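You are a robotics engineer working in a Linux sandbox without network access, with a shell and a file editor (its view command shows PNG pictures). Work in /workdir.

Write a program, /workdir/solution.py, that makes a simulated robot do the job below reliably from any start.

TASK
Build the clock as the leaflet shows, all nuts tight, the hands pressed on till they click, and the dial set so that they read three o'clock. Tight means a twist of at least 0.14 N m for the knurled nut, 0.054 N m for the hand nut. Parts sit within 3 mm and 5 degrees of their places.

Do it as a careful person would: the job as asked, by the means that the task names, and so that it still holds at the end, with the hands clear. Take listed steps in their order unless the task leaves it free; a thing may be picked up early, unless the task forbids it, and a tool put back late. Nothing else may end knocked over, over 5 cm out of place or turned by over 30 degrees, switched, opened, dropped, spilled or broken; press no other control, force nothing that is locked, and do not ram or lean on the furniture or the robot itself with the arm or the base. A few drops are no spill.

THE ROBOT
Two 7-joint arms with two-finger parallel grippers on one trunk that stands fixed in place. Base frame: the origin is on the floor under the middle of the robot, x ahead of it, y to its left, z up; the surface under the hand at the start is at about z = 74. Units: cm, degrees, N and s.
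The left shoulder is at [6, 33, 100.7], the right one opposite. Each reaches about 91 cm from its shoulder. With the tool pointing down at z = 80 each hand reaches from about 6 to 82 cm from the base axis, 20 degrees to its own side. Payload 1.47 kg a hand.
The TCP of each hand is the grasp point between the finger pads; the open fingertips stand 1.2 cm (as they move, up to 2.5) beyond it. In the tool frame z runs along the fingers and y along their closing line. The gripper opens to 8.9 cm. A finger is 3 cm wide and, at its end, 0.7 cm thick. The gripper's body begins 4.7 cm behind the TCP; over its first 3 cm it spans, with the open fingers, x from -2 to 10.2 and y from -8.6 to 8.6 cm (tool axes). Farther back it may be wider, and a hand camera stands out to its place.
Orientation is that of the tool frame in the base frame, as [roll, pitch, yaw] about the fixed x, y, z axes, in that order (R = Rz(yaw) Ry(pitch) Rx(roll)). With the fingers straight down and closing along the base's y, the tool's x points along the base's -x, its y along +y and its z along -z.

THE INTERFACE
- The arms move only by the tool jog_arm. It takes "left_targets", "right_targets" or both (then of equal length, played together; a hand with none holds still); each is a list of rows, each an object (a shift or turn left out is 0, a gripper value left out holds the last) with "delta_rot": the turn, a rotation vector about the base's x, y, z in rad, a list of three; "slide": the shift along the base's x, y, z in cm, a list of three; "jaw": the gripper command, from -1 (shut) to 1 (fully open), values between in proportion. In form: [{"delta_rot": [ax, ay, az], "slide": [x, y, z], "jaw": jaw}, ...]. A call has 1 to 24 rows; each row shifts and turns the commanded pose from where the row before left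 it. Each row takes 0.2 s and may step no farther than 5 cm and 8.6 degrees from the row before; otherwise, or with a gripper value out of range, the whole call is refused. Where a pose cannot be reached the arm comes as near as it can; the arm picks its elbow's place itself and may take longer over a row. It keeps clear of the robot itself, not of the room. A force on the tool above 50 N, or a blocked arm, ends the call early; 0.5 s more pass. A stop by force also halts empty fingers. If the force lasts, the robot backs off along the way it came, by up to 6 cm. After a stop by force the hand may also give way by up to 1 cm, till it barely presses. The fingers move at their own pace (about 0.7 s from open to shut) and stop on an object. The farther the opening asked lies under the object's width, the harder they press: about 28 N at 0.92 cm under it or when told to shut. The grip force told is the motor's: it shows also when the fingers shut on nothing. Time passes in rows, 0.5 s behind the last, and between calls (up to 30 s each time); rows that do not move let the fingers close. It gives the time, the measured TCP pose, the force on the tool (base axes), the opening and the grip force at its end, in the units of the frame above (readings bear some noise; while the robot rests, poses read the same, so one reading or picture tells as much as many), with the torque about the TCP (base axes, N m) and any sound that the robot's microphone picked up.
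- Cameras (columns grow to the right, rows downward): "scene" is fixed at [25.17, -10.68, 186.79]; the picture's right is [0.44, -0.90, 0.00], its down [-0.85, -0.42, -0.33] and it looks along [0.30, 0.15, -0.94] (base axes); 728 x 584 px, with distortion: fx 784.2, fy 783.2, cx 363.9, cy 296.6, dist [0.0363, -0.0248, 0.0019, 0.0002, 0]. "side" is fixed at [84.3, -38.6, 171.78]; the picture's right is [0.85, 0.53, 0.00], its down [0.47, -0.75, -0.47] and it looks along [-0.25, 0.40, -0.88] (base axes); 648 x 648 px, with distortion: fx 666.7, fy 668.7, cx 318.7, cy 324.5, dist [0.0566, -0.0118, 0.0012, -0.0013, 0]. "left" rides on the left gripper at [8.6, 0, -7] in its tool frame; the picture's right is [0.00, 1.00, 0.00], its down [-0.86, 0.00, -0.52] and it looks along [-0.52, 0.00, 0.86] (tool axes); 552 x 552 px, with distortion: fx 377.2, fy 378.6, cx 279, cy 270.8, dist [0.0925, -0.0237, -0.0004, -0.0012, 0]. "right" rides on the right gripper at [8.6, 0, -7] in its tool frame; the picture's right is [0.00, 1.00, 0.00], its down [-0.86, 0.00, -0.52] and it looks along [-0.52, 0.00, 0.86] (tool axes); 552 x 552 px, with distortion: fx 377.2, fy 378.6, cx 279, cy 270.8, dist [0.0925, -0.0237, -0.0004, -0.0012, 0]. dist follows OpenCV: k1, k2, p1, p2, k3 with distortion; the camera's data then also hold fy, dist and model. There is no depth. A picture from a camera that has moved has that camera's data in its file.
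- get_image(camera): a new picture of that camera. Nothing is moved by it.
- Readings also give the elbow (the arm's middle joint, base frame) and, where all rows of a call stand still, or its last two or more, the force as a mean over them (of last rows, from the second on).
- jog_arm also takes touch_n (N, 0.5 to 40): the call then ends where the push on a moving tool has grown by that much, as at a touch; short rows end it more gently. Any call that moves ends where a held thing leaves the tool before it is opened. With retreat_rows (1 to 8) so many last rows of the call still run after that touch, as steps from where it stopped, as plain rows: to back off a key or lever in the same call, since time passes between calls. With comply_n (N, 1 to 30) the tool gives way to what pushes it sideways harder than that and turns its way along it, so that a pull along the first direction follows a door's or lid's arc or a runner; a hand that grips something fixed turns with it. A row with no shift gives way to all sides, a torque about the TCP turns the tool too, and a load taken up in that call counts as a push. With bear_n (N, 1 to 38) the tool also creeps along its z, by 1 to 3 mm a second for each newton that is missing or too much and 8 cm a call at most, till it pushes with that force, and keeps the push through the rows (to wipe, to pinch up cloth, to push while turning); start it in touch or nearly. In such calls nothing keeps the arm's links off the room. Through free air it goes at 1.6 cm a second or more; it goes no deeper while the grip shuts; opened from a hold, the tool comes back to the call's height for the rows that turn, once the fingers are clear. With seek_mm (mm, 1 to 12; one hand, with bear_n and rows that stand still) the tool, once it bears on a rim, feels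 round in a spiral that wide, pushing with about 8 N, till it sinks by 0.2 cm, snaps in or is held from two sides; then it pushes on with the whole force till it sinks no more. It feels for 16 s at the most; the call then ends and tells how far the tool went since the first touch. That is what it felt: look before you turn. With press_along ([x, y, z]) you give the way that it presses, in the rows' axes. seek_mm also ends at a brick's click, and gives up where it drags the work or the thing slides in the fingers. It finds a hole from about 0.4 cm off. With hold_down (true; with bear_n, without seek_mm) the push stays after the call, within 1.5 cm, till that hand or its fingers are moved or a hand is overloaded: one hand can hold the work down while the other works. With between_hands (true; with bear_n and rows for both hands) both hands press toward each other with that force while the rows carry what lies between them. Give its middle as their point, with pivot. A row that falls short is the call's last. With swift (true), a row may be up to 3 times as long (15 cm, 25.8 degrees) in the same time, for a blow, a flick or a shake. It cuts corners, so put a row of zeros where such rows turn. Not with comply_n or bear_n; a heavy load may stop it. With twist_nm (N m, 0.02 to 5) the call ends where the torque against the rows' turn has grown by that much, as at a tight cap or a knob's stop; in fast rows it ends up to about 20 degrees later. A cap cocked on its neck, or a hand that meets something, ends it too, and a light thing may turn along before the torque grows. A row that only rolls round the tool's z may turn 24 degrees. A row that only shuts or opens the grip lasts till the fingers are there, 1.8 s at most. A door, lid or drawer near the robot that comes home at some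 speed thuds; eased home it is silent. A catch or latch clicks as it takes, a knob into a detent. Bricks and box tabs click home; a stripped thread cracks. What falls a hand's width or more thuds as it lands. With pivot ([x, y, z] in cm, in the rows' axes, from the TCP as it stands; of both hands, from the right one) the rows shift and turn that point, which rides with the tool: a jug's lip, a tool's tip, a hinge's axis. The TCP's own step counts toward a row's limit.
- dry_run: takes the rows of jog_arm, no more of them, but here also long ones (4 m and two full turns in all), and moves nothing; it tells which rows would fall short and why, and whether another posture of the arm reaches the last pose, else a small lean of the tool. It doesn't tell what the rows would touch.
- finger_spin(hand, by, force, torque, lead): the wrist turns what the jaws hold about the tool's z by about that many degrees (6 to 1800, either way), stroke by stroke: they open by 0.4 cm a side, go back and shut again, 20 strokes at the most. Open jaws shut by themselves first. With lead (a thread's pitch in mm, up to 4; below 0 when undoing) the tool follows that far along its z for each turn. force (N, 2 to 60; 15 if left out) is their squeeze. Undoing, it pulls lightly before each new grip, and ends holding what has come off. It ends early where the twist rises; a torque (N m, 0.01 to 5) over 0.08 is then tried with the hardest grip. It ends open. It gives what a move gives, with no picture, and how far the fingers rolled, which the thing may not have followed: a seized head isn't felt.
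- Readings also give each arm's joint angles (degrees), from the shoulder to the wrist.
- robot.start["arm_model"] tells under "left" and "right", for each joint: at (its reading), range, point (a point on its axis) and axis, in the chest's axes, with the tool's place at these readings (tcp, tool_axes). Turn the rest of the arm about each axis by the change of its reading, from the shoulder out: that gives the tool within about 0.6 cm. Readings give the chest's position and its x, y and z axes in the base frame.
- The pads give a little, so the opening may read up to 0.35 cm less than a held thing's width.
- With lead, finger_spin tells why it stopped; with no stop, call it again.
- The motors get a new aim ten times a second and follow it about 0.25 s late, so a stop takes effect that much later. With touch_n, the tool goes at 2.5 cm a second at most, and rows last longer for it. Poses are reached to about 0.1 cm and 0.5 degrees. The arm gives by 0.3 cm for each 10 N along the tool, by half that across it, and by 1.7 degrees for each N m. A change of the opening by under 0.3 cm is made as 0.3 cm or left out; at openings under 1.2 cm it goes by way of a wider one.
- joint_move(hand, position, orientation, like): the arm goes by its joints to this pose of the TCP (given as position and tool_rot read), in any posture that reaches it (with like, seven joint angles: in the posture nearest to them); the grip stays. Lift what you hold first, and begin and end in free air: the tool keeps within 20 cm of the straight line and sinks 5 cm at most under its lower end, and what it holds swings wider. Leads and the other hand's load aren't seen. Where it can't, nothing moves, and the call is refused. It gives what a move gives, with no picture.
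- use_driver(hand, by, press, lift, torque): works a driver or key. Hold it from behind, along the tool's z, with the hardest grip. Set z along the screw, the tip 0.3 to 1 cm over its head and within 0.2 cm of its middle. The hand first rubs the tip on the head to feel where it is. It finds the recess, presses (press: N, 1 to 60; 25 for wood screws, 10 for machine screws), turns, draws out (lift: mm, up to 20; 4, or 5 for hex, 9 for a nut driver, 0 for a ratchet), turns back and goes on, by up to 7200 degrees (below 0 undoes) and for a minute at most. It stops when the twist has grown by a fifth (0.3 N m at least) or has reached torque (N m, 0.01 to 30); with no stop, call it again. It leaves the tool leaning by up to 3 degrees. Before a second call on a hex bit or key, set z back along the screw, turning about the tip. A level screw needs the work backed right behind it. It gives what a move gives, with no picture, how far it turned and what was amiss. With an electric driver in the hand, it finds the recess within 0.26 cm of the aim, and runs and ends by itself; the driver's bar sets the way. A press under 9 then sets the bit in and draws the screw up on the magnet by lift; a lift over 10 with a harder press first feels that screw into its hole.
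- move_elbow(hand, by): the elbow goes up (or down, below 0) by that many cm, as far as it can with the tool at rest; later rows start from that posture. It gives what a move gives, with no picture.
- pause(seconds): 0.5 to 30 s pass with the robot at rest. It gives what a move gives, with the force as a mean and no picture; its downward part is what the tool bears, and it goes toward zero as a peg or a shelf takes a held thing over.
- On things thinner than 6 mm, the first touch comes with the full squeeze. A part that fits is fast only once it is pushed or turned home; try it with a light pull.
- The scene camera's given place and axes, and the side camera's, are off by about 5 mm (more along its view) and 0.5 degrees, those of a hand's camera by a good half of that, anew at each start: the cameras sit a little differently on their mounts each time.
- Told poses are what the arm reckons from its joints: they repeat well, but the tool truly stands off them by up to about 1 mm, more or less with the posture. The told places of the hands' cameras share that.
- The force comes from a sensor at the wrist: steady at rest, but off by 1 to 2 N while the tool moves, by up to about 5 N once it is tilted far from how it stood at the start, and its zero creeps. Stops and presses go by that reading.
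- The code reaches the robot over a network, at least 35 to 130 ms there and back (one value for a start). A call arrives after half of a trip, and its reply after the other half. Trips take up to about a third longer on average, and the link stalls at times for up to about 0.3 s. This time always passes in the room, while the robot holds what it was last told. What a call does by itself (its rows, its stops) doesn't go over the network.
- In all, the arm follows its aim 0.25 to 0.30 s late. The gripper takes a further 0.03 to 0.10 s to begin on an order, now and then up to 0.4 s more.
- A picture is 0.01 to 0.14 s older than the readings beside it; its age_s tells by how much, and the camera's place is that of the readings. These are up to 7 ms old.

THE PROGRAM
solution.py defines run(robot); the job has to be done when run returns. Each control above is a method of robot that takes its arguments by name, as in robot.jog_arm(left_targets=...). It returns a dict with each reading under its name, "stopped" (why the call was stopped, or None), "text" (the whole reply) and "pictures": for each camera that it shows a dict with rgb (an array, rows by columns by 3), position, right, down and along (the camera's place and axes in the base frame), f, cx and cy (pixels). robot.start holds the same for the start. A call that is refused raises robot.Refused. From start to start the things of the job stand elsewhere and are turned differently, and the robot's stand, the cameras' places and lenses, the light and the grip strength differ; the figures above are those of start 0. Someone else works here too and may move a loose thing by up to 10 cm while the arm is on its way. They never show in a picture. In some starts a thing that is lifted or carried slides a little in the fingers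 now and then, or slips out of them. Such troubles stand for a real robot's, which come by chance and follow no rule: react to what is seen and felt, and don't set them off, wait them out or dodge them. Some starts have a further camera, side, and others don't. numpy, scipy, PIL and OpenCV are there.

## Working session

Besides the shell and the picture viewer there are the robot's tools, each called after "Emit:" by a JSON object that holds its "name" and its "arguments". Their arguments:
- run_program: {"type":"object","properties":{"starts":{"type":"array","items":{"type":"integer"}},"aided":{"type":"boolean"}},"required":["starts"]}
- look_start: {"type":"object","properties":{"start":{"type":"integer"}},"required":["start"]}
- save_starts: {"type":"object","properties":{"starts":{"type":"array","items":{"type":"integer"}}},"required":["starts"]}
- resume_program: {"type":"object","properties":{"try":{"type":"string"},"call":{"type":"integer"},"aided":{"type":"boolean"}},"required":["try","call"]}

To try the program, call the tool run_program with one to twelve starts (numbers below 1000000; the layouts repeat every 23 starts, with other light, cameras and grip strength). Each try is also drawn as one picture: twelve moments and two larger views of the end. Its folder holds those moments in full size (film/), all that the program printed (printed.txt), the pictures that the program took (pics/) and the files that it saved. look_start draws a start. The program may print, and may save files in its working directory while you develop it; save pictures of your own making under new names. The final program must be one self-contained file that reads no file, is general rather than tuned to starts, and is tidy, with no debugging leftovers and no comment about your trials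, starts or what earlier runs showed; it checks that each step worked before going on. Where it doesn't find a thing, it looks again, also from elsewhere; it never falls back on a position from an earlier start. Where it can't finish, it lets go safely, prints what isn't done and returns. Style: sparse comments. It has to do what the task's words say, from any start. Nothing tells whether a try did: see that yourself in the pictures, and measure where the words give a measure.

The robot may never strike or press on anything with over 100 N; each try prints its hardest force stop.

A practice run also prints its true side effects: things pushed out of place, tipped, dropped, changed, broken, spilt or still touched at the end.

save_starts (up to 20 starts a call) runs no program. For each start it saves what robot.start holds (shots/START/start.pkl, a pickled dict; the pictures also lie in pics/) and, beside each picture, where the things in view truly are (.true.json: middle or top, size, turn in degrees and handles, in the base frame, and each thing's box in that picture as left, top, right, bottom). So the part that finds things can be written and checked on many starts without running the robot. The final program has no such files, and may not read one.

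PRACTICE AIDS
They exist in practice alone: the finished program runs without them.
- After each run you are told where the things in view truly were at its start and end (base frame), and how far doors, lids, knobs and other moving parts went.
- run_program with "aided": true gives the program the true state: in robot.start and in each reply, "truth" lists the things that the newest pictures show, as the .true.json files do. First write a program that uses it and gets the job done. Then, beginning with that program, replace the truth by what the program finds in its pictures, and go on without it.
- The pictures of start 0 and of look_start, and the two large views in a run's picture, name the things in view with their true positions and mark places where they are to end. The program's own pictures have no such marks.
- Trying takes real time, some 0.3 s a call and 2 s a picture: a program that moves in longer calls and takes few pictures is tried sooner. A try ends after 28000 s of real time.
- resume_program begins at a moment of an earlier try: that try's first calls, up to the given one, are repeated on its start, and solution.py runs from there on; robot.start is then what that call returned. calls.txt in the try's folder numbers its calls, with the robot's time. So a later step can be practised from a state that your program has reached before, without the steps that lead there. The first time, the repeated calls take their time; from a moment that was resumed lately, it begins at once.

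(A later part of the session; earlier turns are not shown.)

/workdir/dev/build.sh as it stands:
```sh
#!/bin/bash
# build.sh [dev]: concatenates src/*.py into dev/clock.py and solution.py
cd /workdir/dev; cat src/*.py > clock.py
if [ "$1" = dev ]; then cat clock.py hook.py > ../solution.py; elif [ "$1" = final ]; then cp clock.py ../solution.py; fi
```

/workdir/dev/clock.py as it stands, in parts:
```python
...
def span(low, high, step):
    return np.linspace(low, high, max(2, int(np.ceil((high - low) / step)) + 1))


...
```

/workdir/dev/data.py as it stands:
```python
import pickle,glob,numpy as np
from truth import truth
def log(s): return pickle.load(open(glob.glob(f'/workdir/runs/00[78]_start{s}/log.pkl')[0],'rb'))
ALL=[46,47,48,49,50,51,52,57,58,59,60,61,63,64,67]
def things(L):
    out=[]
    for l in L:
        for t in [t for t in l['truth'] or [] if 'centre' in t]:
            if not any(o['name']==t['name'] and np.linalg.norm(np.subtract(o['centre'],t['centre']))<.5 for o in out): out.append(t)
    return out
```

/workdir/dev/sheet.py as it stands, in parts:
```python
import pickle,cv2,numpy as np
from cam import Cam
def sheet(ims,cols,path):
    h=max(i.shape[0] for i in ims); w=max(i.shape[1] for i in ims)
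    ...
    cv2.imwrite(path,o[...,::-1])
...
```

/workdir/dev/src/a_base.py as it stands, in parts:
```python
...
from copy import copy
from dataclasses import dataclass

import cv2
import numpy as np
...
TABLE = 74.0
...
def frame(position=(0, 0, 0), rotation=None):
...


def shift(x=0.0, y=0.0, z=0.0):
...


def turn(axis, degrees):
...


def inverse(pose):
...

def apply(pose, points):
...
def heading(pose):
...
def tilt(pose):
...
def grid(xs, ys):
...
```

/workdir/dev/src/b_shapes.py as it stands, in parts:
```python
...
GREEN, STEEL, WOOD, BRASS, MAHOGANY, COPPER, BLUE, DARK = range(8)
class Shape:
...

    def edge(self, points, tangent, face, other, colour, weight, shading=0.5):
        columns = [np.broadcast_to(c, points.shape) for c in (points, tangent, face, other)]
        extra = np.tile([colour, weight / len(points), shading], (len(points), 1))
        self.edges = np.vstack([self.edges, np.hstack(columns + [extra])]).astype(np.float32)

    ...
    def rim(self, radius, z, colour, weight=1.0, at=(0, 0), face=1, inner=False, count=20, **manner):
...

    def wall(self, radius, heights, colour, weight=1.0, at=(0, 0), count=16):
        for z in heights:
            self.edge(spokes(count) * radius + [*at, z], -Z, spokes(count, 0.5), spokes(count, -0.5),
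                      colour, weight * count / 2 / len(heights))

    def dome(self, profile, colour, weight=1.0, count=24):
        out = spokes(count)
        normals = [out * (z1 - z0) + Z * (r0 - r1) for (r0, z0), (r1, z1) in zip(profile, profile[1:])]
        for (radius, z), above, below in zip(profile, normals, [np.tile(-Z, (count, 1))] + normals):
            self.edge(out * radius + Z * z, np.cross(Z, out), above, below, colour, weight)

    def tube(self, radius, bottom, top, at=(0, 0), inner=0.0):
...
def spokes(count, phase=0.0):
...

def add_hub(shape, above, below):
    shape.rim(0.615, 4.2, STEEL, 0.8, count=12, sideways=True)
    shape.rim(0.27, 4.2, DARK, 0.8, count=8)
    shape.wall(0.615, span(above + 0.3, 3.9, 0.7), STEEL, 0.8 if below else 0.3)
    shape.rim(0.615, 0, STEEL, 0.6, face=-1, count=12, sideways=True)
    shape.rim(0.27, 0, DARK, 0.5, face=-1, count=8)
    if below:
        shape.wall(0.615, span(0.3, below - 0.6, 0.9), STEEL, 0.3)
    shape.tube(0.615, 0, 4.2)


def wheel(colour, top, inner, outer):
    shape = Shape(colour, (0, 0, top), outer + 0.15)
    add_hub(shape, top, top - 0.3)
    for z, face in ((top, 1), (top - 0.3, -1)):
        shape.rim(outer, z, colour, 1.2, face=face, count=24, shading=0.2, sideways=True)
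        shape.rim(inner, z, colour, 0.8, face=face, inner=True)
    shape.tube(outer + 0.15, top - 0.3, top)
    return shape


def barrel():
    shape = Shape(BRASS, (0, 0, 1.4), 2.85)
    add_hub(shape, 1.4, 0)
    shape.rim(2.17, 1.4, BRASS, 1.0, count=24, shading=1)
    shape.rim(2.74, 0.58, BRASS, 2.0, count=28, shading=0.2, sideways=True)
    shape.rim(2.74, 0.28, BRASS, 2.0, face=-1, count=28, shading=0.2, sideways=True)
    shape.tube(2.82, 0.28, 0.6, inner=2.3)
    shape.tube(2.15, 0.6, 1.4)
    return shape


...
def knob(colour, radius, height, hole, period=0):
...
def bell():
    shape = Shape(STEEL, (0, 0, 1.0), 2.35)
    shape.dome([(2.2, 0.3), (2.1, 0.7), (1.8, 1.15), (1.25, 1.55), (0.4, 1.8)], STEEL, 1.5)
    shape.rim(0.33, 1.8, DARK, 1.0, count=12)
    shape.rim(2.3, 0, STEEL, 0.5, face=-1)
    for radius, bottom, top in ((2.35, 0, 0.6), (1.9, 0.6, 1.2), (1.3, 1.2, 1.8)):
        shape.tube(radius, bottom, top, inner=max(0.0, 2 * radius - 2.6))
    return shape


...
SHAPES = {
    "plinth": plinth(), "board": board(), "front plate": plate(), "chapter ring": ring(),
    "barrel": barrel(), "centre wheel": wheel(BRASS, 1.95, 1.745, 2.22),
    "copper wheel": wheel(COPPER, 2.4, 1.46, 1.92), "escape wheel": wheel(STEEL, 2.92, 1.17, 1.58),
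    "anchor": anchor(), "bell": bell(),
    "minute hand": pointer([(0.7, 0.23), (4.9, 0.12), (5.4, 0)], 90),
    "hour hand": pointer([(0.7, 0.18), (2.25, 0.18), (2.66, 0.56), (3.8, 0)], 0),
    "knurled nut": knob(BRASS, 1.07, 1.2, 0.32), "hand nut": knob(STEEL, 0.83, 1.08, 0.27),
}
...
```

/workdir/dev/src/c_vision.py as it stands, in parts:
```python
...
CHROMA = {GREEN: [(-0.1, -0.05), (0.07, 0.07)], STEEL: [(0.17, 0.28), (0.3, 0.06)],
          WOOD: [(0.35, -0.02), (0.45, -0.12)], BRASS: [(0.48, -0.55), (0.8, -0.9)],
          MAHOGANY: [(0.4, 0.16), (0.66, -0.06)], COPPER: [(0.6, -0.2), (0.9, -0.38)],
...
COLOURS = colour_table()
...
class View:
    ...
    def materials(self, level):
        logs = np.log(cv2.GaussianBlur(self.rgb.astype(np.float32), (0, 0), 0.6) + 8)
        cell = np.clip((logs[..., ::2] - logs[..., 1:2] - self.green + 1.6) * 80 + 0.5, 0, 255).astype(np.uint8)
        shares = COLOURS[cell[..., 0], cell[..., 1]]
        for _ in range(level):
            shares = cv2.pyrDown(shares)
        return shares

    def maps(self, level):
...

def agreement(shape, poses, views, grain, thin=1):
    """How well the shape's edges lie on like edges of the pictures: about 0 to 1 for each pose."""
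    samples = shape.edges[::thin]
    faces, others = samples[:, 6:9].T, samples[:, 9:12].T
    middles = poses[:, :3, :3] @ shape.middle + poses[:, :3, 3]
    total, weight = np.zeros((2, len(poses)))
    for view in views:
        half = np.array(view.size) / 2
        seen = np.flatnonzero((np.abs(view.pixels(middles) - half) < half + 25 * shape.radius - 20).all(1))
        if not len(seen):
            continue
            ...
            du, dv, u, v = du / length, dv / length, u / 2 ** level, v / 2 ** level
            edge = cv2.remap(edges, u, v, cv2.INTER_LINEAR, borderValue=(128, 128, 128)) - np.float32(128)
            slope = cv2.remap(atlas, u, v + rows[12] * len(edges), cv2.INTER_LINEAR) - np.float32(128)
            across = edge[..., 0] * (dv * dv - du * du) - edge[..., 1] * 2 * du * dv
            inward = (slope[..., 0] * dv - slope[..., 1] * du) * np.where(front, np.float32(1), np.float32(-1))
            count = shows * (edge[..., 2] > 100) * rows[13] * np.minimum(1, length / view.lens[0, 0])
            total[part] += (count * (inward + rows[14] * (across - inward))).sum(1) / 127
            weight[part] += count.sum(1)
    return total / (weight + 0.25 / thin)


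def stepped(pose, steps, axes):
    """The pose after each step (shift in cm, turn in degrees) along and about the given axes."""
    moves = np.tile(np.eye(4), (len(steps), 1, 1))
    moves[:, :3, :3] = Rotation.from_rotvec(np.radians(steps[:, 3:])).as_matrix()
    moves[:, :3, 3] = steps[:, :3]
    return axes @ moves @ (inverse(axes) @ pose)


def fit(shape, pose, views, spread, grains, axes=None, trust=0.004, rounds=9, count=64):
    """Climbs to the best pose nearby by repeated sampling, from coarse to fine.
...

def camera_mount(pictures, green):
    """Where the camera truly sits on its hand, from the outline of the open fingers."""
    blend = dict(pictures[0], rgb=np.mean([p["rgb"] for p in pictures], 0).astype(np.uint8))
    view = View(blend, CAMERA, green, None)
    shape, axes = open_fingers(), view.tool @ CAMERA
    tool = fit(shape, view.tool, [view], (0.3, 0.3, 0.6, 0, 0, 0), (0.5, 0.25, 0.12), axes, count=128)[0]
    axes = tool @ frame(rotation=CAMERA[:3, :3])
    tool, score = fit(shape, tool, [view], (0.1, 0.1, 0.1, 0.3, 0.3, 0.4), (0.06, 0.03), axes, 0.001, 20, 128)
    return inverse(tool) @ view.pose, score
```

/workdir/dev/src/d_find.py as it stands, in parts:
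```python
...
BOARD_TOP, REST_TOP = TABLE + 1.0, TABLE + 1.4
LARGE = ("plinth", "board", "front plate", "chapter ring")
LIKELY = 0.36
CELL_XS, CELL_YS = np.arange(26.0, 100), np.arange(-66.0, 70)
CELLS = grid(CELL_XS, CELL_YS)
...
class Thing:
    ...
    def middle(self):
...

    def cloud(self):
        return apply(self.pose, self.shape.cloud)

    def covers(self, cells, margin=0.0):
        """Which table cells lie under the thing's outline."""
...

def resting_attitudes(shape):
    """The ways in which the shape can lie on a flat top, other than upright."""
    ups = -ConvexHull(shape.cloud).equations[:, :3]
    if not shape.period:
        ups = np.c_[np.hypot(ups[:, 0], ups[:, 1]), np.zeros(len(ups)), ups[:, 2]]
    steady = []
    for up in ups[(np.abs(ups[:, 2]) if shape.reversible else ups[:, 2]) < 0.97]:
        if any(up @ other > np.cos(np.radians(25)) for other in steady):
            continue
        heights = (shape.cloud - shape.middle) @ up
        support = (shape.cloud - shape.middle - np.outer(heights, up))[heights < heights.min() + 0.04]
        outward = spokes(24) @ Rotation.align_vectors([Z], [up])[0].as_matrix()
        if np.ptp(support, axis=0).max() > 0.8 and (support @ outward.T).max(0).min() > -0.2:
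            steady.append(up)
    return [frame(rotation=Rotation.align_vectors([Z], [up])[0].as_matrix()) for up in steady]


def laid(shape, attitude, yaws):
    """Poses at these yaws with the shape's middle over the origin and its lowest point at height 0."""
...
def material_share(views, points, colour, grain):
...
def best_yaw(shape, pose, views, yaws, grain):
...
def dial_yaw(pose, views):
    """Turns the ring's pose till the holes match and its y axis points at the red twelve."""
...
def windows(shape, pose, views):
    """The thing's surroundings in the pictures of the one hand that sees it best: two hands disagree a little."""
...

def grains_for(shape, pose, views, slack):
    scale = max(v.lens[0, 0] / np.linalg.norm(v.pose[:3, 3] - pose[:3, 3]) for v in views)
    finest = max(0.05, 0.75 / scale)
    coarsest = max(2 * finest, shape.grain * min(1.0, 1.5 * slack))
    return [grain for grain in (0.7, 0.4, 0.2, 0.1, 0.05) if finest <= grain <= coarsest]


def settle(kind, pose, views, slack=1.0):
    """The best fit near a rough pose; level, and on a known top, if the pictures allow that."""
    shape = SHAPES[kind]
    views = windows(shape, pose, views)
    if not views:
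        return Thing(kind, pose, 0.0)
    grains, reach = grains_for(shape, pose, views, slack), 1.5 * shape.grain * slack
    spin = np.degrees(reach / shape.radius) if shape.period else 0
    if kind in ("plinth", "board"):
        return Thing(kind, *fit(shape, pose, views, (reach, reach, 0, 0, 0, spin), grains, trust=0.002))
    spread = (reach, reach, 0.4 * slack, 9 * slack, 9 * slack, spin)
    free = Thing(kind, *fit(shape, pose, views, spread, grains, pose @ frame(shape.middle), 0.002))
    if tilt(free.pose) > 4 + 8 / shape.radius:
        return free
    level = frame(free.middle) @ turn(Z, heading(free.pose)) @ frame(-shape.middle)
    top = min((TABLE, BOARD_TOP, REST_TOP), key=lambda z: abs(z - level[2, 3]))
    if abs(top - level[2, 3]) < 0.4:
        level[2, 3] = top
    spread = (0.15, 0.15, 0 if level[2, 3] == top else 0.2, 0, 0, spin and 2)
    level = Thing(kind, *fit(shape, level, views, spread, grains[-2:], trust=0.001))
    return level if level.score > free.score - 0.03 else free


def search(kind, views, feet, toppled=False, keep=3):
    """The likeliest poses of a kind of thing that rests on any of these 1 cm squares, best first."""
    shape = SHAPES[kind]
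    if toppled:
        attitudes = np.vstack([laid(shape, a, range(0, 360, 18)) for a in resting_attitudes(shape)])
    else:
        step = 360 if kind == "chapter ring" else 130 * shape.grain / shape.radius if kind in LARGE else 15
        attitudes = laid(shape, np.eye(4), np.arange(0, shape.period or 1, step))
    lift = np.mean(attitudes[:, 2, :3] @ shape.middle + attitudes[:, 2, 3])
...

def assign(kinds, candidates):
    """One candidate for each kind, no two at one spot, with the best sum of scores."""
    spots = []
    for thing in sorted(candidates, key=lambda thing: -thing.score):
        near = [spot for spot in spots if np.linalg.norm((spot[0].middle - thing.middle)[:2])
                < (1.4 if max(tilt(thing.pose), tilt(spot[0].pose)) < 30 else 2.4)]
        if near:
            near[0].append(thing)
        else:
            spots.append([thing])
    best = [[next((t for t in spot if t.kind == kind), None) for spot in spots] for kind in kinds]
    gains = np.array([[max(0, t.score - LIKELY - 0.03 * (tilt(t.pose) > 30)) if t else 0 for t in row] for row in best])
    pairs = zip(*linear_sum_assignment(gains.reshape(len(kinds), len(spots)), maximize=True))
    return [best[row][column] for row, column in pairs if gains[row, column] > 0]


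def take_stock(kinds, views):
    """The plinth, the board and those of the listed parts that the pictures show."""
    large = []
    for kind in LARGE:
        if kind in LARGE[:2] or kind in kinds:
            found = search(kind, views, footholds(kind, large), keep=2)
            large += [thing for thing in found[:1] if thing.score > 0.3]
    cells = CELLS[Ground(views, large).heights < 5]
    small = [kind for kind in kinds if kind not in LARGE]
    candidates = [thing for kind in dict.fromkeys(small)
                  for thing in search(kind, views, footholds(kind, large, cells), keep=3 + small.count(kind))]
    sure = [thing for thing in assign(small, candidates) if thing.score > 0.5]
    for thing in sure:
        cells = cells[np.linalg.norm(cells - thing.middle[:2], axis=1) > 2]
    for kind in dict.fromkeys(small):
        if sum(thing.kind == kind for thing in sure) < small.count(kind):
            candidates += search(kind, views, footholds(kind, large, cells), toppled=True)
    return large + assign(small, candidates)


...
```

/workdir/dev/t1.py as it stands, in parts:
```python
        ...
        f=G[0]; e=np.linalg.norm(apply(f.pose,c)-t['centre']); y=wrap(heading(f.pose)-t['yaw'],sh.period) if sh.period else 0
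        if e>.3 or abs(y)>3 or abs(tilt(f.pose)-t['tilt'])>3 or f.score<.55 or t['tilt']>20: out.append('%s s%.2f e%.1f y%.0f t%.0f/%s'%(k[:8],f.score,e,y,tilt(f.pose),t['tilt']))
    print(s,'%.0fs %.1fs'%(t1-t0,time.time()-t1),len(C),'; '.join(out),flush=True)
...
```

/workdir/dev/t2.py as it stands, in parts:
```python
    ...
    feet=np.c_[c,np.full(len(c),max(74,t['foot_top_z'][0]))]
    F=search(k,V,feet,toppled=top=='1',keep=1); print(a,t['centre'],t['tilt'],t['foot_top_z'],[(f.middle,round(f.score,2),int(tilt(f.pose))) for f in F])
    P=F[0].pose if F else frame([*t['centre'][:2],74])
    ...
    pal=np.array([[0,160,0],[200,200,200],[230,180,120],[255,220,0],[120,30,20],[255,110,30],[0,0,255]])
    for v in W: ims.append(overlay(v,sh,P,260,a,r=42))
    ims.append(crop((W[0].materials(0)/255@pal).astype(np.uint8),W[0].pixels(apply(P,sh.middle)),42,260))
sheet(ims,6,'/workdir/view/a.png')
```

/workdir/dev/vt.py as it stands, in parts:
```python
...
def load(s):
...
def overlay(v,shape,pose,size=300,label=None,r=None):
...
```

```bash
cd /workdir/dev && export OMP_NUM_THREADS=1 && python - <<'E'
p='/workdir/dev/src/c_vision.py'; s=open(p).read()
s=s.replace("BRASS: [(0.48, -0.55), (0.8, -0.9)]","BRASS: [(0.38, -0.38), (0.5, -0.58), (0.8, -0.9)]")
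a=s.index("def stepped("); b=s.index("def camera_mount(")
s=s[:a]+'''def fit(shape, pose, views, spread, grains, axes=None, top=None, trust=0.003, rounds=8, count=64):
    """Climbs to the best pose nearby by repeated sampling, from coarse to fine.

    spread tells how far the pose may be off along and about the axes (cm, degrees); 0 holds
    that freedom. With top, the shape's lowest point stays at that height.
    """
    axes = frame(apply(pose, shape.middle)) if axes is None else axes
    spread = np.array(spread, float)
    free = np.flatnonzero(spread)

    def poses_for(draws):
        steps = np.zeros((len(draws), 6))
        steps[:, free] = draws * spread[free]
        moves = np.tile(np.eye(4), (len(steps), 1, 1))
        moves[:, :3, :3] = Rotation.from_rotvec(np.radians(steps[:, 3:])).as_matrix()
        moves[:, :3, 3] = steps[:, :3]
        poses = axes @ moves @ (inverse(axes) @ pose)
        if top is not None:
            poses[:, 2, 3] = top - (poses[:, 2, :3] @ shape.hull.T).min(1)
        return poses

    rng = np.random.default_rng(0)
    mean, cover = np.zeros(len(free)), np.eye(len(free))
    unit = np.repeat([1, 57 / max(shape.radius, 1.0)], 3)[free] / spread[free]
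    for grain in grains:
        cover = cover + np.diag(np.minimum(0.5, 0.7 * grain * unit) ** 2)
        for _ in range(rounds):
            draws = mean + rng.standard_normal((count, len(free))) @ np.linalg.cholesky(cover).T
            draws[0] = mean
            scores = agreement(shape, poses_for(draws), views, grain) - trust * (draws ** 2).sum(1)
            best = draws[np.argsort(-scores)[:count // 7]]
            cover = 0.3 * cover + 0.7 * (best - mean).T @ (best - mean) / len(best) + 1e-8 * np.eye(len(free))
            mean = best.mean(0)
    poses = poses_for(mean[None])
    return poses[0], float(agreement(shape, poses, views, grains[-1])[0])


'''+s[b:]
s=s.replace("(0.06, 0.03), axes, 0.001, 20, 128)","(0.06, 0.03), axes,\n                      trust=0.001, rounds=20, count=128)")
s=s.replace("(0.5, 0.25, 0.12), axes, count=128)","(0.5, 0.25, 0.12), axes, rounds=9, count=128)")
open(p,'w').write(s)

p='/workdir/dev/src/b_shapes.py'; s=open(p).read()
s=s.replace('''    def edge(self, points''','''    @cached_property
    def hull(self):
        return self.cloud[ConvexHull(self.cloud).vertices]

    def edge(self, points''',1)
s=s.replace("shape.rim(2.74,","shape.rim(2.79,").replace("wheel(BRASS, 1.95, 1.745, 2.22)","wheel(BRASS, 1.95, 1.75, 2.28)").replace("wheel(COPPER, 2.4, 1.46, 1.92)","wheel(COPPER, 2.4, 1.46, 1.96)").replace("wheel(STEEL, 2.92, 1.17, 1.58)","wheel(STEEL, 2.92, 1.16, 1.66)")
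s=s.replace("outer + 0.15","outer + 0.08").replace("shape.tube(2.82, 0.28","shape.tube(2.85, 0.28")
s=s.replace("knob(BRASS, 1.07,","knob(BRASS, 1.09,").replace("knob(STEEL, 0.83,","knob(STEEL, 0.85,")
s=s.replace("(0.4, 1.8)], STEEL, 1.5)","(0.4, 1.8)], STEEL, 1.5)")
s=s.replace("self.edge(out * radius + Z * z, np.cross(Z, out), above, below, colour, weight)","self.edge(out * radius + Z * z, np.cross(Z, out), above, below, colour, weight, 0.7)")
s=s.replace("shape.tube(0.615, 0, 4.2)","shape.tube(0.615, 0, 4.2)")
open(p,'w').write(s)
p='/workdir/dev/src/a_base.py'; s=open(p).read()
s=s.replace("from dataclasses import dataclass\n","from dataclasses import dataclass\nfrom functools import cached_property\n")
open(p,'w').write(s)

p='/workdir/dev/src/d_find.py'; s=open(p).read()
a=s.index("def settle("); b=s.index("def search(")
s=s[:a]+'''def tops_under(kind, point, large):
    """The heights on which a thing at this place may be resting."""
    tops = [TABLE, REST_TOP] if kind in LARGE[2:] else [TABLE]
    for thing in large:
        if thing.kind == "board" and kind not in LARGE[:2]:
            margin = max(1.0, SHAPES[kind].radius)
            if thing.covers(point[None, :2], -margin)[0]:
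                return [BOARD_TOP]
            if thing.covers(point[None, :2], 0.7)[0]:
                tops.append(BOARD_TOP)
    return tops


def settle(kind, pose, views, tops, slack=1.0):
    """The best fit near a rough pose, resting on one of the tops; level if the pictures allow that."""
    shape = SHAPES[kind]
    views = windows(shape, pose, views)
    if not views:
        return Thing(kind, pose, 0.0)
    grains, reach = grains_for(shape, pose, views, slack), 1.5 * shape.grain * slack
    spin = np.degrees(reach / shape.radius) if shape.period else 0
    leaning, level = [], []
    for top in tops:
        if kind not in LARGE[:2]:
            axes = frame(apply(pose, shape.middle), pose[:3, :3])
            along = np.full(3, reach) * np.sqrt(1 - pose[2, :3] ** 2).round(1)
            spread = (*along, 9 * slack, 9 * slack, spin if tilt(pose) < 30 or not spin else 15 * slack)
            leaning.append(Thing(kind, *fit(shape, pose, views, spread, grains, axes, top, 0.002)))
        if tilt(pose) < 20:
            upright = frame(apply(pose, shape.middle)) @ turn(Z, heading(pose)) @ frame(-shape.middle)
            level.append(Thing(kind, *fit(shape, upright, views, (reach, reach, 0, 0, 0, spin), grains, top=top)))
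    return max(level + leaning, key=lambda thing: thing.score + (0.02 + 0.04 / shape.radius) * (thing in level))


def flipped(shape, pose):
    """The pose end for end, with the wheel where it was."""
    return pose @ shift(z=shape.middle[2] - 0.15) @ turn(Y, 180) @ shift(z=0.15 - shape.middle[2])


def identify(kind, pose, views, tops):
    """Fits a rough pose, trying the turns that a rough search may have confused."""
    shape = SHAPES[kind]
    if kind == "plinth":
        pose = best_yaw(shape, settle(kind, pose, views, tops).pose, views, (0, 180), 0.2)
        return settle(kind, pose, views, tops, 0.2)
    if kind == "chapter ring":
        return settle(kind, dial_yaw(settle(kind, pose, views, tops).pose, views), views, tops, 0.3)
    poses = [pose, flipped(shape, pose)] if 30 < tilt(pose) < 150 and kind in HUBS else [pose]
    if shape.period and kind not in LARGE:
        poses = [best_yaw(shape, p, views, range(0, 360, 3), shape.grain) for p in poses]
    return max((settle(kind, p, views, tops) for p in poses), key=lambda thing: thing.score)


'''+s[b:]
a=s.index("def search("); b=s.index("def assign(")
s=s[:a]+'''def search(kind, views, large, cells=CELLS, toppled=False, keep=3):
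    """The likeliest poses of a kind of thing over these cells, beside or on the large things; best first."""
    shape = SHAPES[kind]
    if toppled:
        attitudes = np.vstack([laid(shape, a, range(0, 360, 18)) for a in shape_attitudes(kind)])
    else:
        step = 360 if kind == "chapter ring" else 130 * shape.grain / shape.radius if kind in LARGE else 15
        attitudes = laid(shape, np.eye(4), np.arange(0, shape.period or 1, step))
    lift = np.mean(attitudes[:, 2, :3] @ shape.middle + attitudes[:, 2, 3])
    probes = spokes(6) * {"chapter ring": 4.7, "plinth": 5, "board": 6, "front plate": 1.8}.get(kind, 0.7)
    feet = footholds(kind, large, cells)
    if len(feet):
        share = material_share(views, (feet[:, None] + probes + lift * Z).reshape(-1, 3), shape.colour, 0.5)
        feet = feet[share.reshape(-1, 6).mean(1) > (0.5 if kind in LARGE else 0.08)]
    if not len(feet):
        return []
    count = round(0.65 / shape.grain)
    within = (np.arange(count) + 0.5) / count - 0.5
    feet = (feet[:, None] + np.c_[grid(within, within), np.zeros(count ** 2)]).reshape(-1, 3)
    scores = np.zeros((len(feet), len(attitudes)))
    for part in np.array_split(np.arange(len(feet)), scores.size // 20000 + 1):
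        poses = np.repeat(attitudes[None], len(part), 0)
        poses[:, :, :3, 3] += feet[part, None]
        thin = 3 if len(attitudes) > 1 else 1
        scores[part] = agreement(shape, poses.reshape(-1, 4, 4), views, shape.grain, thin).reshape(len(part), -1)
    found, peaks = [], scores.max(1)
    while len(found) < keep and peaks.max() > max(0.1, 0.4 * scores.max()):
        i = peaks.argmax()
        peaks[np.linalg.norm(feet - feet[i], axis=1) < 1.3 + 0.2 * shape.radius] = 0
        pose = frame(feet[i]) @ attitudes[scores[i].argmax()]
        found.append(identify(kind, pose, views, tops_under(kind, feet[i], large)))
    return sorted(found, key=lambda thing: -thing.score)


def footholds(kind, large, cells):
    """Where a kind of thing may rest: on the table or the board, but not under another large thing."""
    for thing in large:
        if thing.kind not in ("board", kind):
            cells = cells[~thing.covers(cells, -0.7)]
    heights = np.full(len(cells), TABLE + 0.7 if kind in LARGE[2:] else TABLE)
    for thing in large:
        if thing.kind == "board" != kind:
            heights[thing.covers(cells)] = BOARD_TOP
    return np.c_[cells, heights]


'''+s[b:]
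s=s.replace("search(kind, views, footholds(kind, large), keep=2)","search(kind, views, large, keep=2)")
s=s.replace("search(kind, views, footholds(kind, large, cells), keep=","search(kind, views, large, cells, keep=").replace("search(kind, views, footholds(kind, large, cells), toppled","search(kind, views, large, cells, toppled")
s=s.replace("shape_attitudes(kind)","resting_attitudes(shape)")
s=s.replace('LIKELY = 0.36','HUBS = ("barrel", "centre wheel", "copper wheel", "escape wheel", "anchor")\nLIKELY = 0.33')
s=s.replace("if np.ptp(support, axis=0).max() > 0.8 and (support @ outward.T).max(0).min() > -0.2:","if np.ptp(support, axis=0).max() > 0.8 and (support @ outward.T).max(0).min() > -0.2:")
open(p,'w').write(s)
E
./build.sh; sed -i "s/F=search(k,V,feet,toppled=top=='1',keep=1)/F=search(k,V,[],c,toppled=top=='1',keep=2)/" t2.py; sed -i 's/f.score<.55/f.score<.5/; s/e>.3 /e>.35 /' t1.py;  (python t1.py 46 47 48 49 50 51 52  > o1.txt 2>&1 & python t1.py 57 58 59 60 63 64  > o2.txt 2>&1; wait); cat o1.txt o2.txt
```

```text
46 8s 0.1s 2834 bell s0.74 e0.2 y0 t5/0
47 9s 0.0s 1691 bell s0.71 e0.2 y0 t16/13; minute h s0.35 e47.1 y-168 t19/0
48 7s 0.0s 2895 front plate MISSING; bell s0.74 e0.2 y0 t5/0
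49 8s 0.0s 2102 bell s0.67 e0.3 y0 t6/0; knurled  s0.75 e21.4 y0 t0/7
50 7s 0.1s 1596 bell s0.68 e0.2 y0 t3/0; board s0.48 e0.2 y0 t0/0
51 25s 0.0s 2206 centre w s0.45 e0.0 y0 t0/0; copper w s0.40 e0.1 y0 t0/0; escape w s0.46 e0.1 y0 t0/0; anchor s0.49 e0.1 y0 t0/0; knurled  s0.67 e0.5 y0 t29/0; board s0.38 e0.0 y-1 t0/0
52 9s 0.1s 3021 centre w s0.43 e0.2 y0 t0/0; bell s0.77 e0.4 y0 t4/0; board s0.48 e0.2 y0 t0/0
57 22s 0.0s 1728 copper wheel MISSING; escape w s0.44 e0.2 y0 t0/0; bell s0.65 e0.3 y0 t5/0
58 9s 0.1s 2254 bell s0.46 e0.1 y0 t0/0
59 23s 0.0s 2485 copper w s0.45 e0.3 y0 t59/59; escape w s0.47 e0.3 y0 t0/0; anchor s0.45 e0.3 y-1 t71/68; bell s0.67 e0.3 y0 t7/0; knurled  s0.45 e0.2 y0 t0/13
60 9s 0.0s 2375 anchor MISSING; front pl s0.47 e0.2 y0 t10/10
63 9s 0.0s 3060 bell s0.50 e0.3 y0 t0/0
64 8s 0.0s 2506 knurled  s0.73 e39.0 y0 t0/9
```

```bash
cd /workdir/dev && export OMP_NUM_THREADS=1 && sed -i "s/overlay(v,sh,P,260,a,r=42)/overlay(v,sh,P,260,a,r=max(42,13*sh.radius))/; s/sh.middle)),42,260/sh.middle)),max(42,13*sh.radius),260/" t2.py && python t2.py 48:front_plate:0 57:copper_wheel:1 60:anchor:1 52:bell:0 51:centre_wheel:0 51:copper_wheel:0
```

```text
48:front_plate:0 [42.7, -38.4, 75.6] 17 [74.0, 77.2] []
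57:copper_wheel:1 [62.8, 11.6, 75.7] 64 [72.5, 78.9] [(array([62.92, 11.32, 75.97]), 0.31, 64), (array([62.03,  9.88, 75.95]), 0.11, 52)]
60:anchor:1 [76.6, 31.5, 75.1] 86 [73.8, 76.4] [(array([75.96, 33.72, 75.53]), 0.28, 127), (array([77.07, 31.12, 75.42]), 0.25, 99)]
52:bell:0 [70.0, 10.9, 74.9] 0 [74.0, 75.8] [(array([70.27, 11.08, 75.17]), 0.77, 4)]
51:centre_wheel:0 [91.4, 36.0, 76.1] 0 [74.0, 78.2] [(array([91.42, 35.99, 75.95]), 0.45, 0)]
51:copper_wheel:0 [53.9, 43.0, 77.1] 0 [75.0, 79.2] [(array([54.34, 42.83, 76.4 ]), 0.23, 0)]
```

View /workdir/view/a.png

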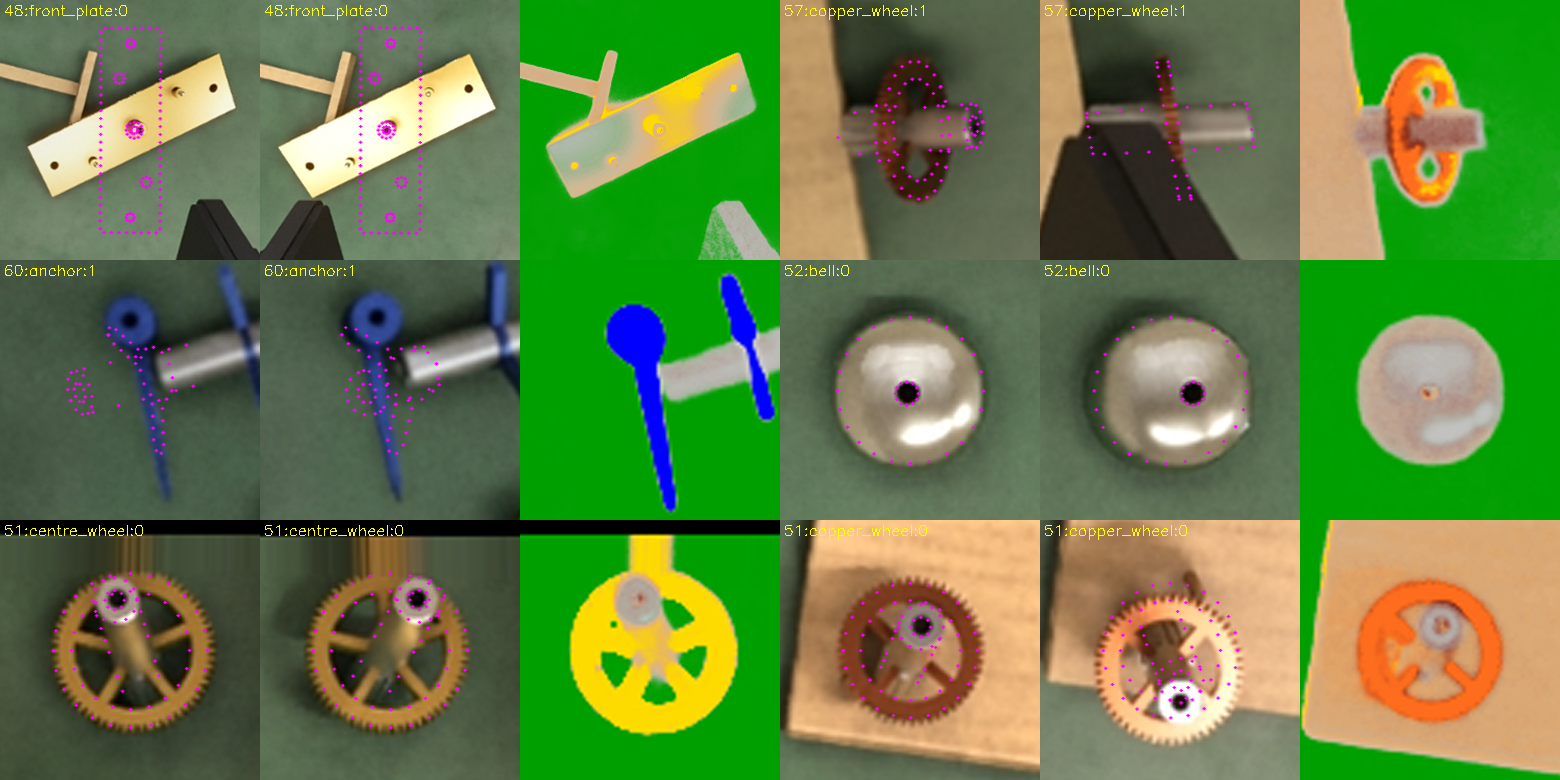

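```bash
cd /workdir/dev && export OMP_NUM_THREADS=1 && python - <<'E'
p='/workdir/dev/src/c_vision.py'; s=open(p).read()
s=s.replace('''        shares = COLOURS[cell[..., 0], cell[..., 1]]
''','''        shares = COLOURS[cell[..., 0], cell[..., 1]]
        glare = np.clip((self.rgb[..., 1] - 205.0) * 10, 0, 255).astype(np.uint8)
        for metal in (STEEL, BRASS, COPPER):
            shares[..., metal] = np.maximum(shares[..., metal], glare)
''')
s=s.replace('''def agreement(shape, poses, views, grain, thin=1):''','''def agreement(shape, poses, views, grain, rough=False):''')
s=s.replace("samples = shape.edges[::thin]","samples = shape.few_edges if rough else shape.edges")
s=s.replace("(weight + 0.25 / thin)","(weight + 0.25)")
open(p,'w').write(s)
p='/workdir/dev/src/b_shapes.py'; s=open(p).read()
s=s.replace("shape.wall(0.615, span(0.3, below - 0.6, 0.9), STEEL, 0.3)","shape.wall(0.615, span(0.3, below - 0.6, 0.7), STEEL, 0.45 * (below - 0.6))")
s=s.replace('''    def edge(self, points''','''    @cached_property
    def few_edges(self):
        """For a rough search: every other sample, but all those of round walls."""
        wall = self.edges[:, 5] != 0
        rest = self.edges[~wall][::2].copy()
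        rest[:, 13] *= 2
        return np.vstack([self.edges[wall], rest])

    def edge(self, points''',1)
s=s.replace("def wall(self, radius, heights, colour, weight=1.0, at=(0, 0), count=16)","def wall(self, radius, heights, colour, weight=1.0, at=(0, 0), count=14)")
open(p,'w').write(s)
p='/workdir/dev/src/d_find.py'; s=open(p).read()
s=s.replace('''        thin = 3 if len(attitudes) > 1 else 1
        scores[part] = agreement(shape, poses.reshape(-1, 4, 4), views, shape.grain, thin).reshape(len(part), -1)''','''        scores[part] = agreement(shape, poses.reshape(-1, 4, 4), views, shape.grain, True).reshape(len(part), -1)''')
s=s.replace("LIKELY = 0.33","LIKELY = 0.22")
s=s.replace('''    gains = np.array([[max(0, t.score - LIKELY - 0.03 * (tilt(t.pose) > 30)) if t else 0 for t in row] for row in best])''','''    gains = np.array([[max(0, t.score - LIKELY) ** 2 if t else 0 for t in row] for row in best])''')
s=s.replace("if thing.score > 0.5]","if thing.score > 0.42]")
s=s.replace('''    for thing in sure:
        cells = cells[np.linalg.norm(cells - thing.middle[:2], axis=1) > 2]
''','''    for thing in sure:
        cells = cells[cKDTree(thing.cloud()[:, :2]).query(cells)[0] > 0.9]
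''')
open(p,'w').write(s)
E
./build.sh; (python t1.py 46 47 48 49 50 51 52  > o1.txt 2>&1 & python t1.py 57 58 59 60 63 64  > o2.txt 2>&1; wait); cat o1.txt o2.txt
```

```text
46 9s 0.1s 2834 escape w s0.48 e0.1 y0 t0/0; bell s0.74 e0.2 y0 t5/0
47 11s 0.1s 1687 bell s0.71 e0.2 y0 t16/13; minute h s0.37 e52.8 y44 t89/0
48 9s 0.1s 2528 bell s0.74 e0.2 y0 t5/0
49 9s 0.1s 2277 bell s0.67 e0.3 y0 t6/0; knurled  s0.79 e21.4 y0 t0/7
50 8s 0.0s 1596 bell s0.68 e0.2 y0 t3/0; board s0.48 e0.2 y0 t0/0
51 14s 0.1s 2206 centre w s0.44 e0.0 y0 t0/0; copper w s0.44 e0.2 y0 t177/0; escape w s0.43 e0.1 y0 t0/0; anchor s0.46 e0.1 y0 t0/0; board s0.38 e0.0 y-1 t0/0
52 13s 0.1s 3017 centre w s0.42 e0.2 y0 t0/0; bell s0.77 e0.4 y0 t4/0; board s0.48 e0.2 y0 t0/0
57 34s 0.1s 1724 copper w s0.30 e0.1 y0 t64/64; escape w s0.41 e0.2 y0 t0/0; bell s0.65 e0.3 y0 t5/0
58 8s 0.1s 2254 bell s0.46 e0.1 y0 t0/0
59 17s 0.1s 2485 copper w s0.45 e0.4 y0 t125/59; escape w s0.44 e0.3 y0 t0/0; anchor s0.47 e0.3 y-1 t71/68; bell s0.67 e0.3 y0 t7/0; knurled  s0.54 e0.2 y0 t9/13
60 11s 0.1s 2364 anchor s0.48 e0.3 y-0 t83/86
/workdir/dev/clock.py:713: RuntimeWarning: invalid value encountered in sqrt
  along = np.full(3, reach) * np.sqrt(1 - pose[2, :3] ** 2).round(1)
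63 8s 0.0s 3054 bell s0.50 e0.3 y0 t0/0
64 10s 0.1s 2490 knurled  s0.73 e39.0 y0 t0/9
```

```bash
cd /workdir/dev && export OMP_NUM_THREADS=1 && sed -i 's/np.full(3, reach) \* np.sqrt(1 - pose\[2, :3\] \*\* 2).round(1)/reach * np.hypot(pose[0, :3], pose[1, :3]).round(1)/' src/d_find.py && ./build.sh && cat > t3.py <<'E'
from vt import *
ims=[]
for s,k,tag in ((57,'copper wheel','copper wheel'),(59,'copper wheel','copper wheel'),(59,'anchor','clock anchor'),(60,'anchor','clock anchor')):
    L,T=load(s); V=[l['v'] for l in L if l['tag']==tag]
    F,G=pickle.load(open(f'stock/{s}.pkl','rb')); P=[f[1] for f in F if f[0]==k][0]; sh=SHAPES[k]
    for Q in (P,flipped(sh,P)):
        for W in (V,V[:1]):
            t=settle(k,Q,W,[74.]); print(s,k,len(W),int(tilt(t.pose)),'%.2f'%t.score,t.middle)
    t=identify(k,P,V,[74.])
    for v in V: ims.append(overlay(v,sh,t.pose,390,'%d'%tilt(t.pose)))
sheet(ims,4,'/workdir/view/a.png')
E
python t3.py
```

```text
57 copper wheel 2 65 0.27 [62.89 11.33 75.97]
57 copper wheel 1 65 0.28 [62.88 11.33 75.98]
57 copper wheel 2 131 0.21 [62.88 11.46 75.65]
57 copper wheel 1 119 0.26 [62.85 11.79 75.78]
59 copper wheel 2 124 0.33 [70.92 10.09 75.68]
59 copper wheel 1 120 0.26 [70.95  9.8  75.76]
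59 copper wheel 2 57 0.37 [70.93 10.39 75.88]
59 copper wheel 1 65 0.26 [70.94 10.24 75.97]
59 anchor 2 69 0.46 [39.44  9.07 75.3 ]
59 anchor 1 65 0.46 [39.48  9.11 75.37]
59 anchor 2 124 0.34 [39.27  8.65 75.6 ]
59 anchor 1 131 0.35 [39.37  8.79 75.5 ]
60 anchor 2 87 0.48 [76.83 31.22 74.98]
60 anchor 1 87 0.61 [76.84 31.2  74.98]
60 anchor 2 97 0.44 [77.07 30.4  75.05]
60 anchor 1 91 0.50 [77.07 30.45 75.  ]
```

View /workdir/view/a.png

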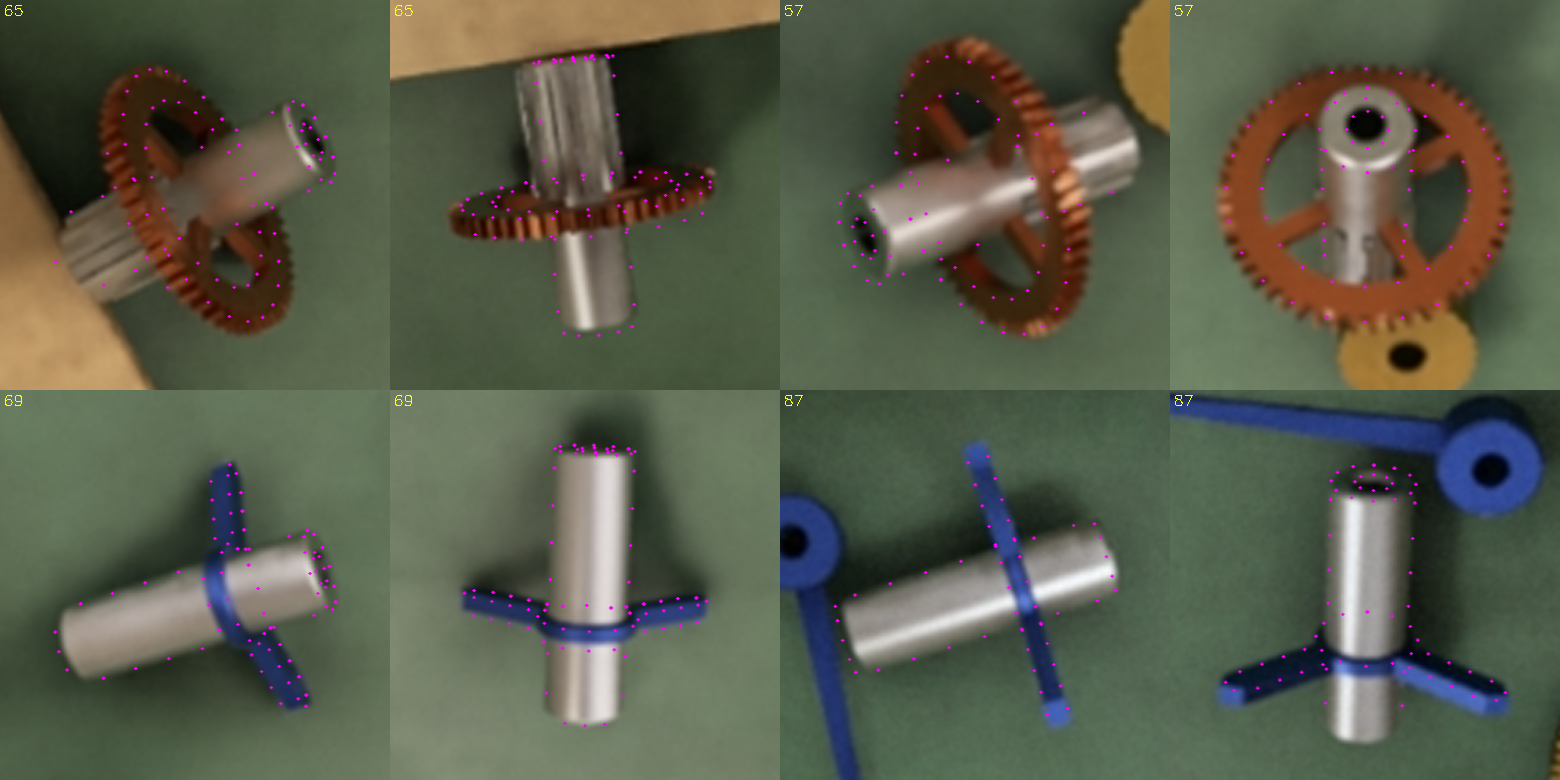

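```bash
cd /workdir/dev && export OMP_NUM_THREADS=1 && python - <<'E'
p='/workdir/dev/src/b_shapes.py'; s=open(p).read()
a=s.index("def add_hub("); b=s.index("def wheel(")
s=s[:a]+'''def add_hub(shape, above, below, pinion=0.615):
    shape.rim(0.615, 4.2, STEEL, 0.8, count=12, sideways=True)
    shape.rim(0.27, 4.2, DARK, 0.8, count=8)
    shape.wall(0.615, span(above + 0.3, 3.9, 0.7), STEEL, 0.8 if below else 0.3)
    shape.rim(pinion, 0.03, STEEL, 0.6, face=-1, count=12, sideways=True)
    shape.rim(0.27, 0, DARK, 0.5, face=-1, count=8)
    if below:
        shape.wall(pinion, span(0.3, below - 0.6, 0.7), STEEL, 0.45 * (below - 0.6))
    shape.tube(0.615, 0, 4.2)
    shape.tube(pinion, 0, below, inner=pinion)


'''+s[b:]
s=s.replace("add_hub(shape, top, top - 0.3)","add_hub(shape, top, top - 0.3, pinion=0.82)")
open(p,'w').write(s)
p='/workdir/dev/src/d_find.py'; s=open(p).read()
s=s.replace("def grains_for(shape, pose, views, slack):","def grains_for(kind, pose, views, slack):")
s=s.replace("finest = max(0.05, 0.75 / scale)","finest = max(0.1 if kind in HUBS[:4] else 0.05, 0.75 / scale)")
s=s.replace("coarsest = max(2 * finest, shape.grain * min(1.0, 1.5 * slack))","coarsest = max(2 * finest, SHAPES[kind].grain * min(1.0, 1.5 * slack))")
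s=s.replace("grains_for(shape, pose, views, slack), 1.5","grains_for(kind, pose, views, slack), 1.5")
s=s.replace("    return max((settle(kind, p, views, tops) for p in poses), key=lambda thing: thing.score)","    return max((settle(kind, p, views, tops) for p in poses), key=Thing.credit)")
s=s.replace('''    def cloud(self):
        return apply(self.pose''','''    def credit(self):
        """The score, less for an attitude in which things seldom lie."""
        return self.score - np.interp(tilt(self.pose), (20, 90, 150), (0, 0.02, 0.1))

    def cloud(self):
        return apply(self.pose''')
s=s.replace("max(0, t.score - LIKELY)","max(0, t.credit() - LIKELY)").replace("for thing in sorted(candidates, key=lambda thing: -thing.score):","for thing in sorted(candidates, key=Thing.credit, reverse=True):").replace("return sorted(found, key=lambda thing: -thing.score)","return sorted(found, key=Thing.credit, reverse=True)")
open(p,'w').write(s)
E
./build.sh; python t3.py; (python t1.py 46 47 48 49 50 51 52  > o1.txt 2>&1 & python t1.py 57 58 59 60 63 64  > o2.txt 2>&1; wait); cat o1.txt o2.txt
```

```text
57 copper wheel 2 63 0.32 [62.82 11.29 75.95]
57 copper wheel 1 65 0.29 [62.83 11.32 75.98]
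57 copper wheel 2 116 0.22 [62.9  11.8  75.83]
57 copper wheel 1 119 0.26 [62.88 11.76 75.78]
59 copper wheel 2 128 0.32 [70.94 10.06 75.6 ]
59 copper wheel 1 121 0.22 [70.88  9.83 75.74]
59 copper wheel 2 59 0.42 [70.94 10.36 75.91]
59 copper wheel 1 64 0.28 [70.91 10.22 75.97]
59 anchor 2 69 0.47 [39.44  9.07 75.31]
59 anchor 1 66 0.48 [39.48  9.08 75.35]
59 anchor 2 124 0.34 [39.27  8.65 75.6 ]
59 anchor 1 131 0.35 [39.38  8.8  75.51]
60 anchor 2 87 0.48 [76.83 31.21 74.98]
60 anchor 1 87 0.62 [76.83 31.19 74.97]
60 anchor 2 97 0.44 [77.07 30.4  75.05]
60 anchor 1 91 0.51 [77.07 30.45 75.  ]
46 9s 0.1s 2834 escape w s0.48 e0.1 y0 t0/0; bell s0.74 e0.2 y0 t5/0
47 11s 0.0s 1687 bell s0.71 e0.2 y0 t16/13; minute h s0.37 e52.8 y44 t89/0
48 8s 0.1s 2528 bell s0.74 e0.2 y0 t5/0
49 9s 0.1s 2277 bell s0.67 e0.3 y0 t6/0; knurled  s0.79 e21.4 y0 t0/7
50 8s 0.0s 1596 bell s0.68 e0.2 y0 t3/0; board s0.48 e0.2 y0 t0/0
51 14s 0.1s 2206 centre w s0.42 e0.0 y0 t0/0; copper w s0.40 e0.1 y0 t0/0; escape w s0.43 e0.1 y0 t0/0; anchor s0.46 e0.1 y0 t0/0; board s0.38 e0.0 y-1 t0/0
52 13s 0.1s 3017 centre w s0.42 e0.2 y0 t0/0; bell s0.77 e0.4 y0 t4/0; board s0.48 e0.2 y0 t0/0
57 34s 0.1s 1724 copper w s0.31 e0.2 y0 t64/64; escape w s0.41 e0.2 y0 t0/0; bell s0.65 e0.3 y0 t5/0
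58 8s 0.1s 2254 bell s0.46 e0.1 y0 t0/0
59 18s 0.0s 2485 copper w s0.44 e0.3 y0 t59/59; escape w s0.44 e0.3 y0 t0/0; anchor s0.47 e0.3 y-1 t70/68; bell s0.67 e0.3 y0 t7/0; knurled  s0.54 e0.2 y0 t9/13
60 11s 0.0s 2364 anchor s0.48 e0.4 y-0 t83/86
63 8s 0.1s 3054 bell s0.50 e0.3 y0 t0/0
64 9s 0.0s 2490 knurled  s0.73 e39.0 y0 t0/9
```

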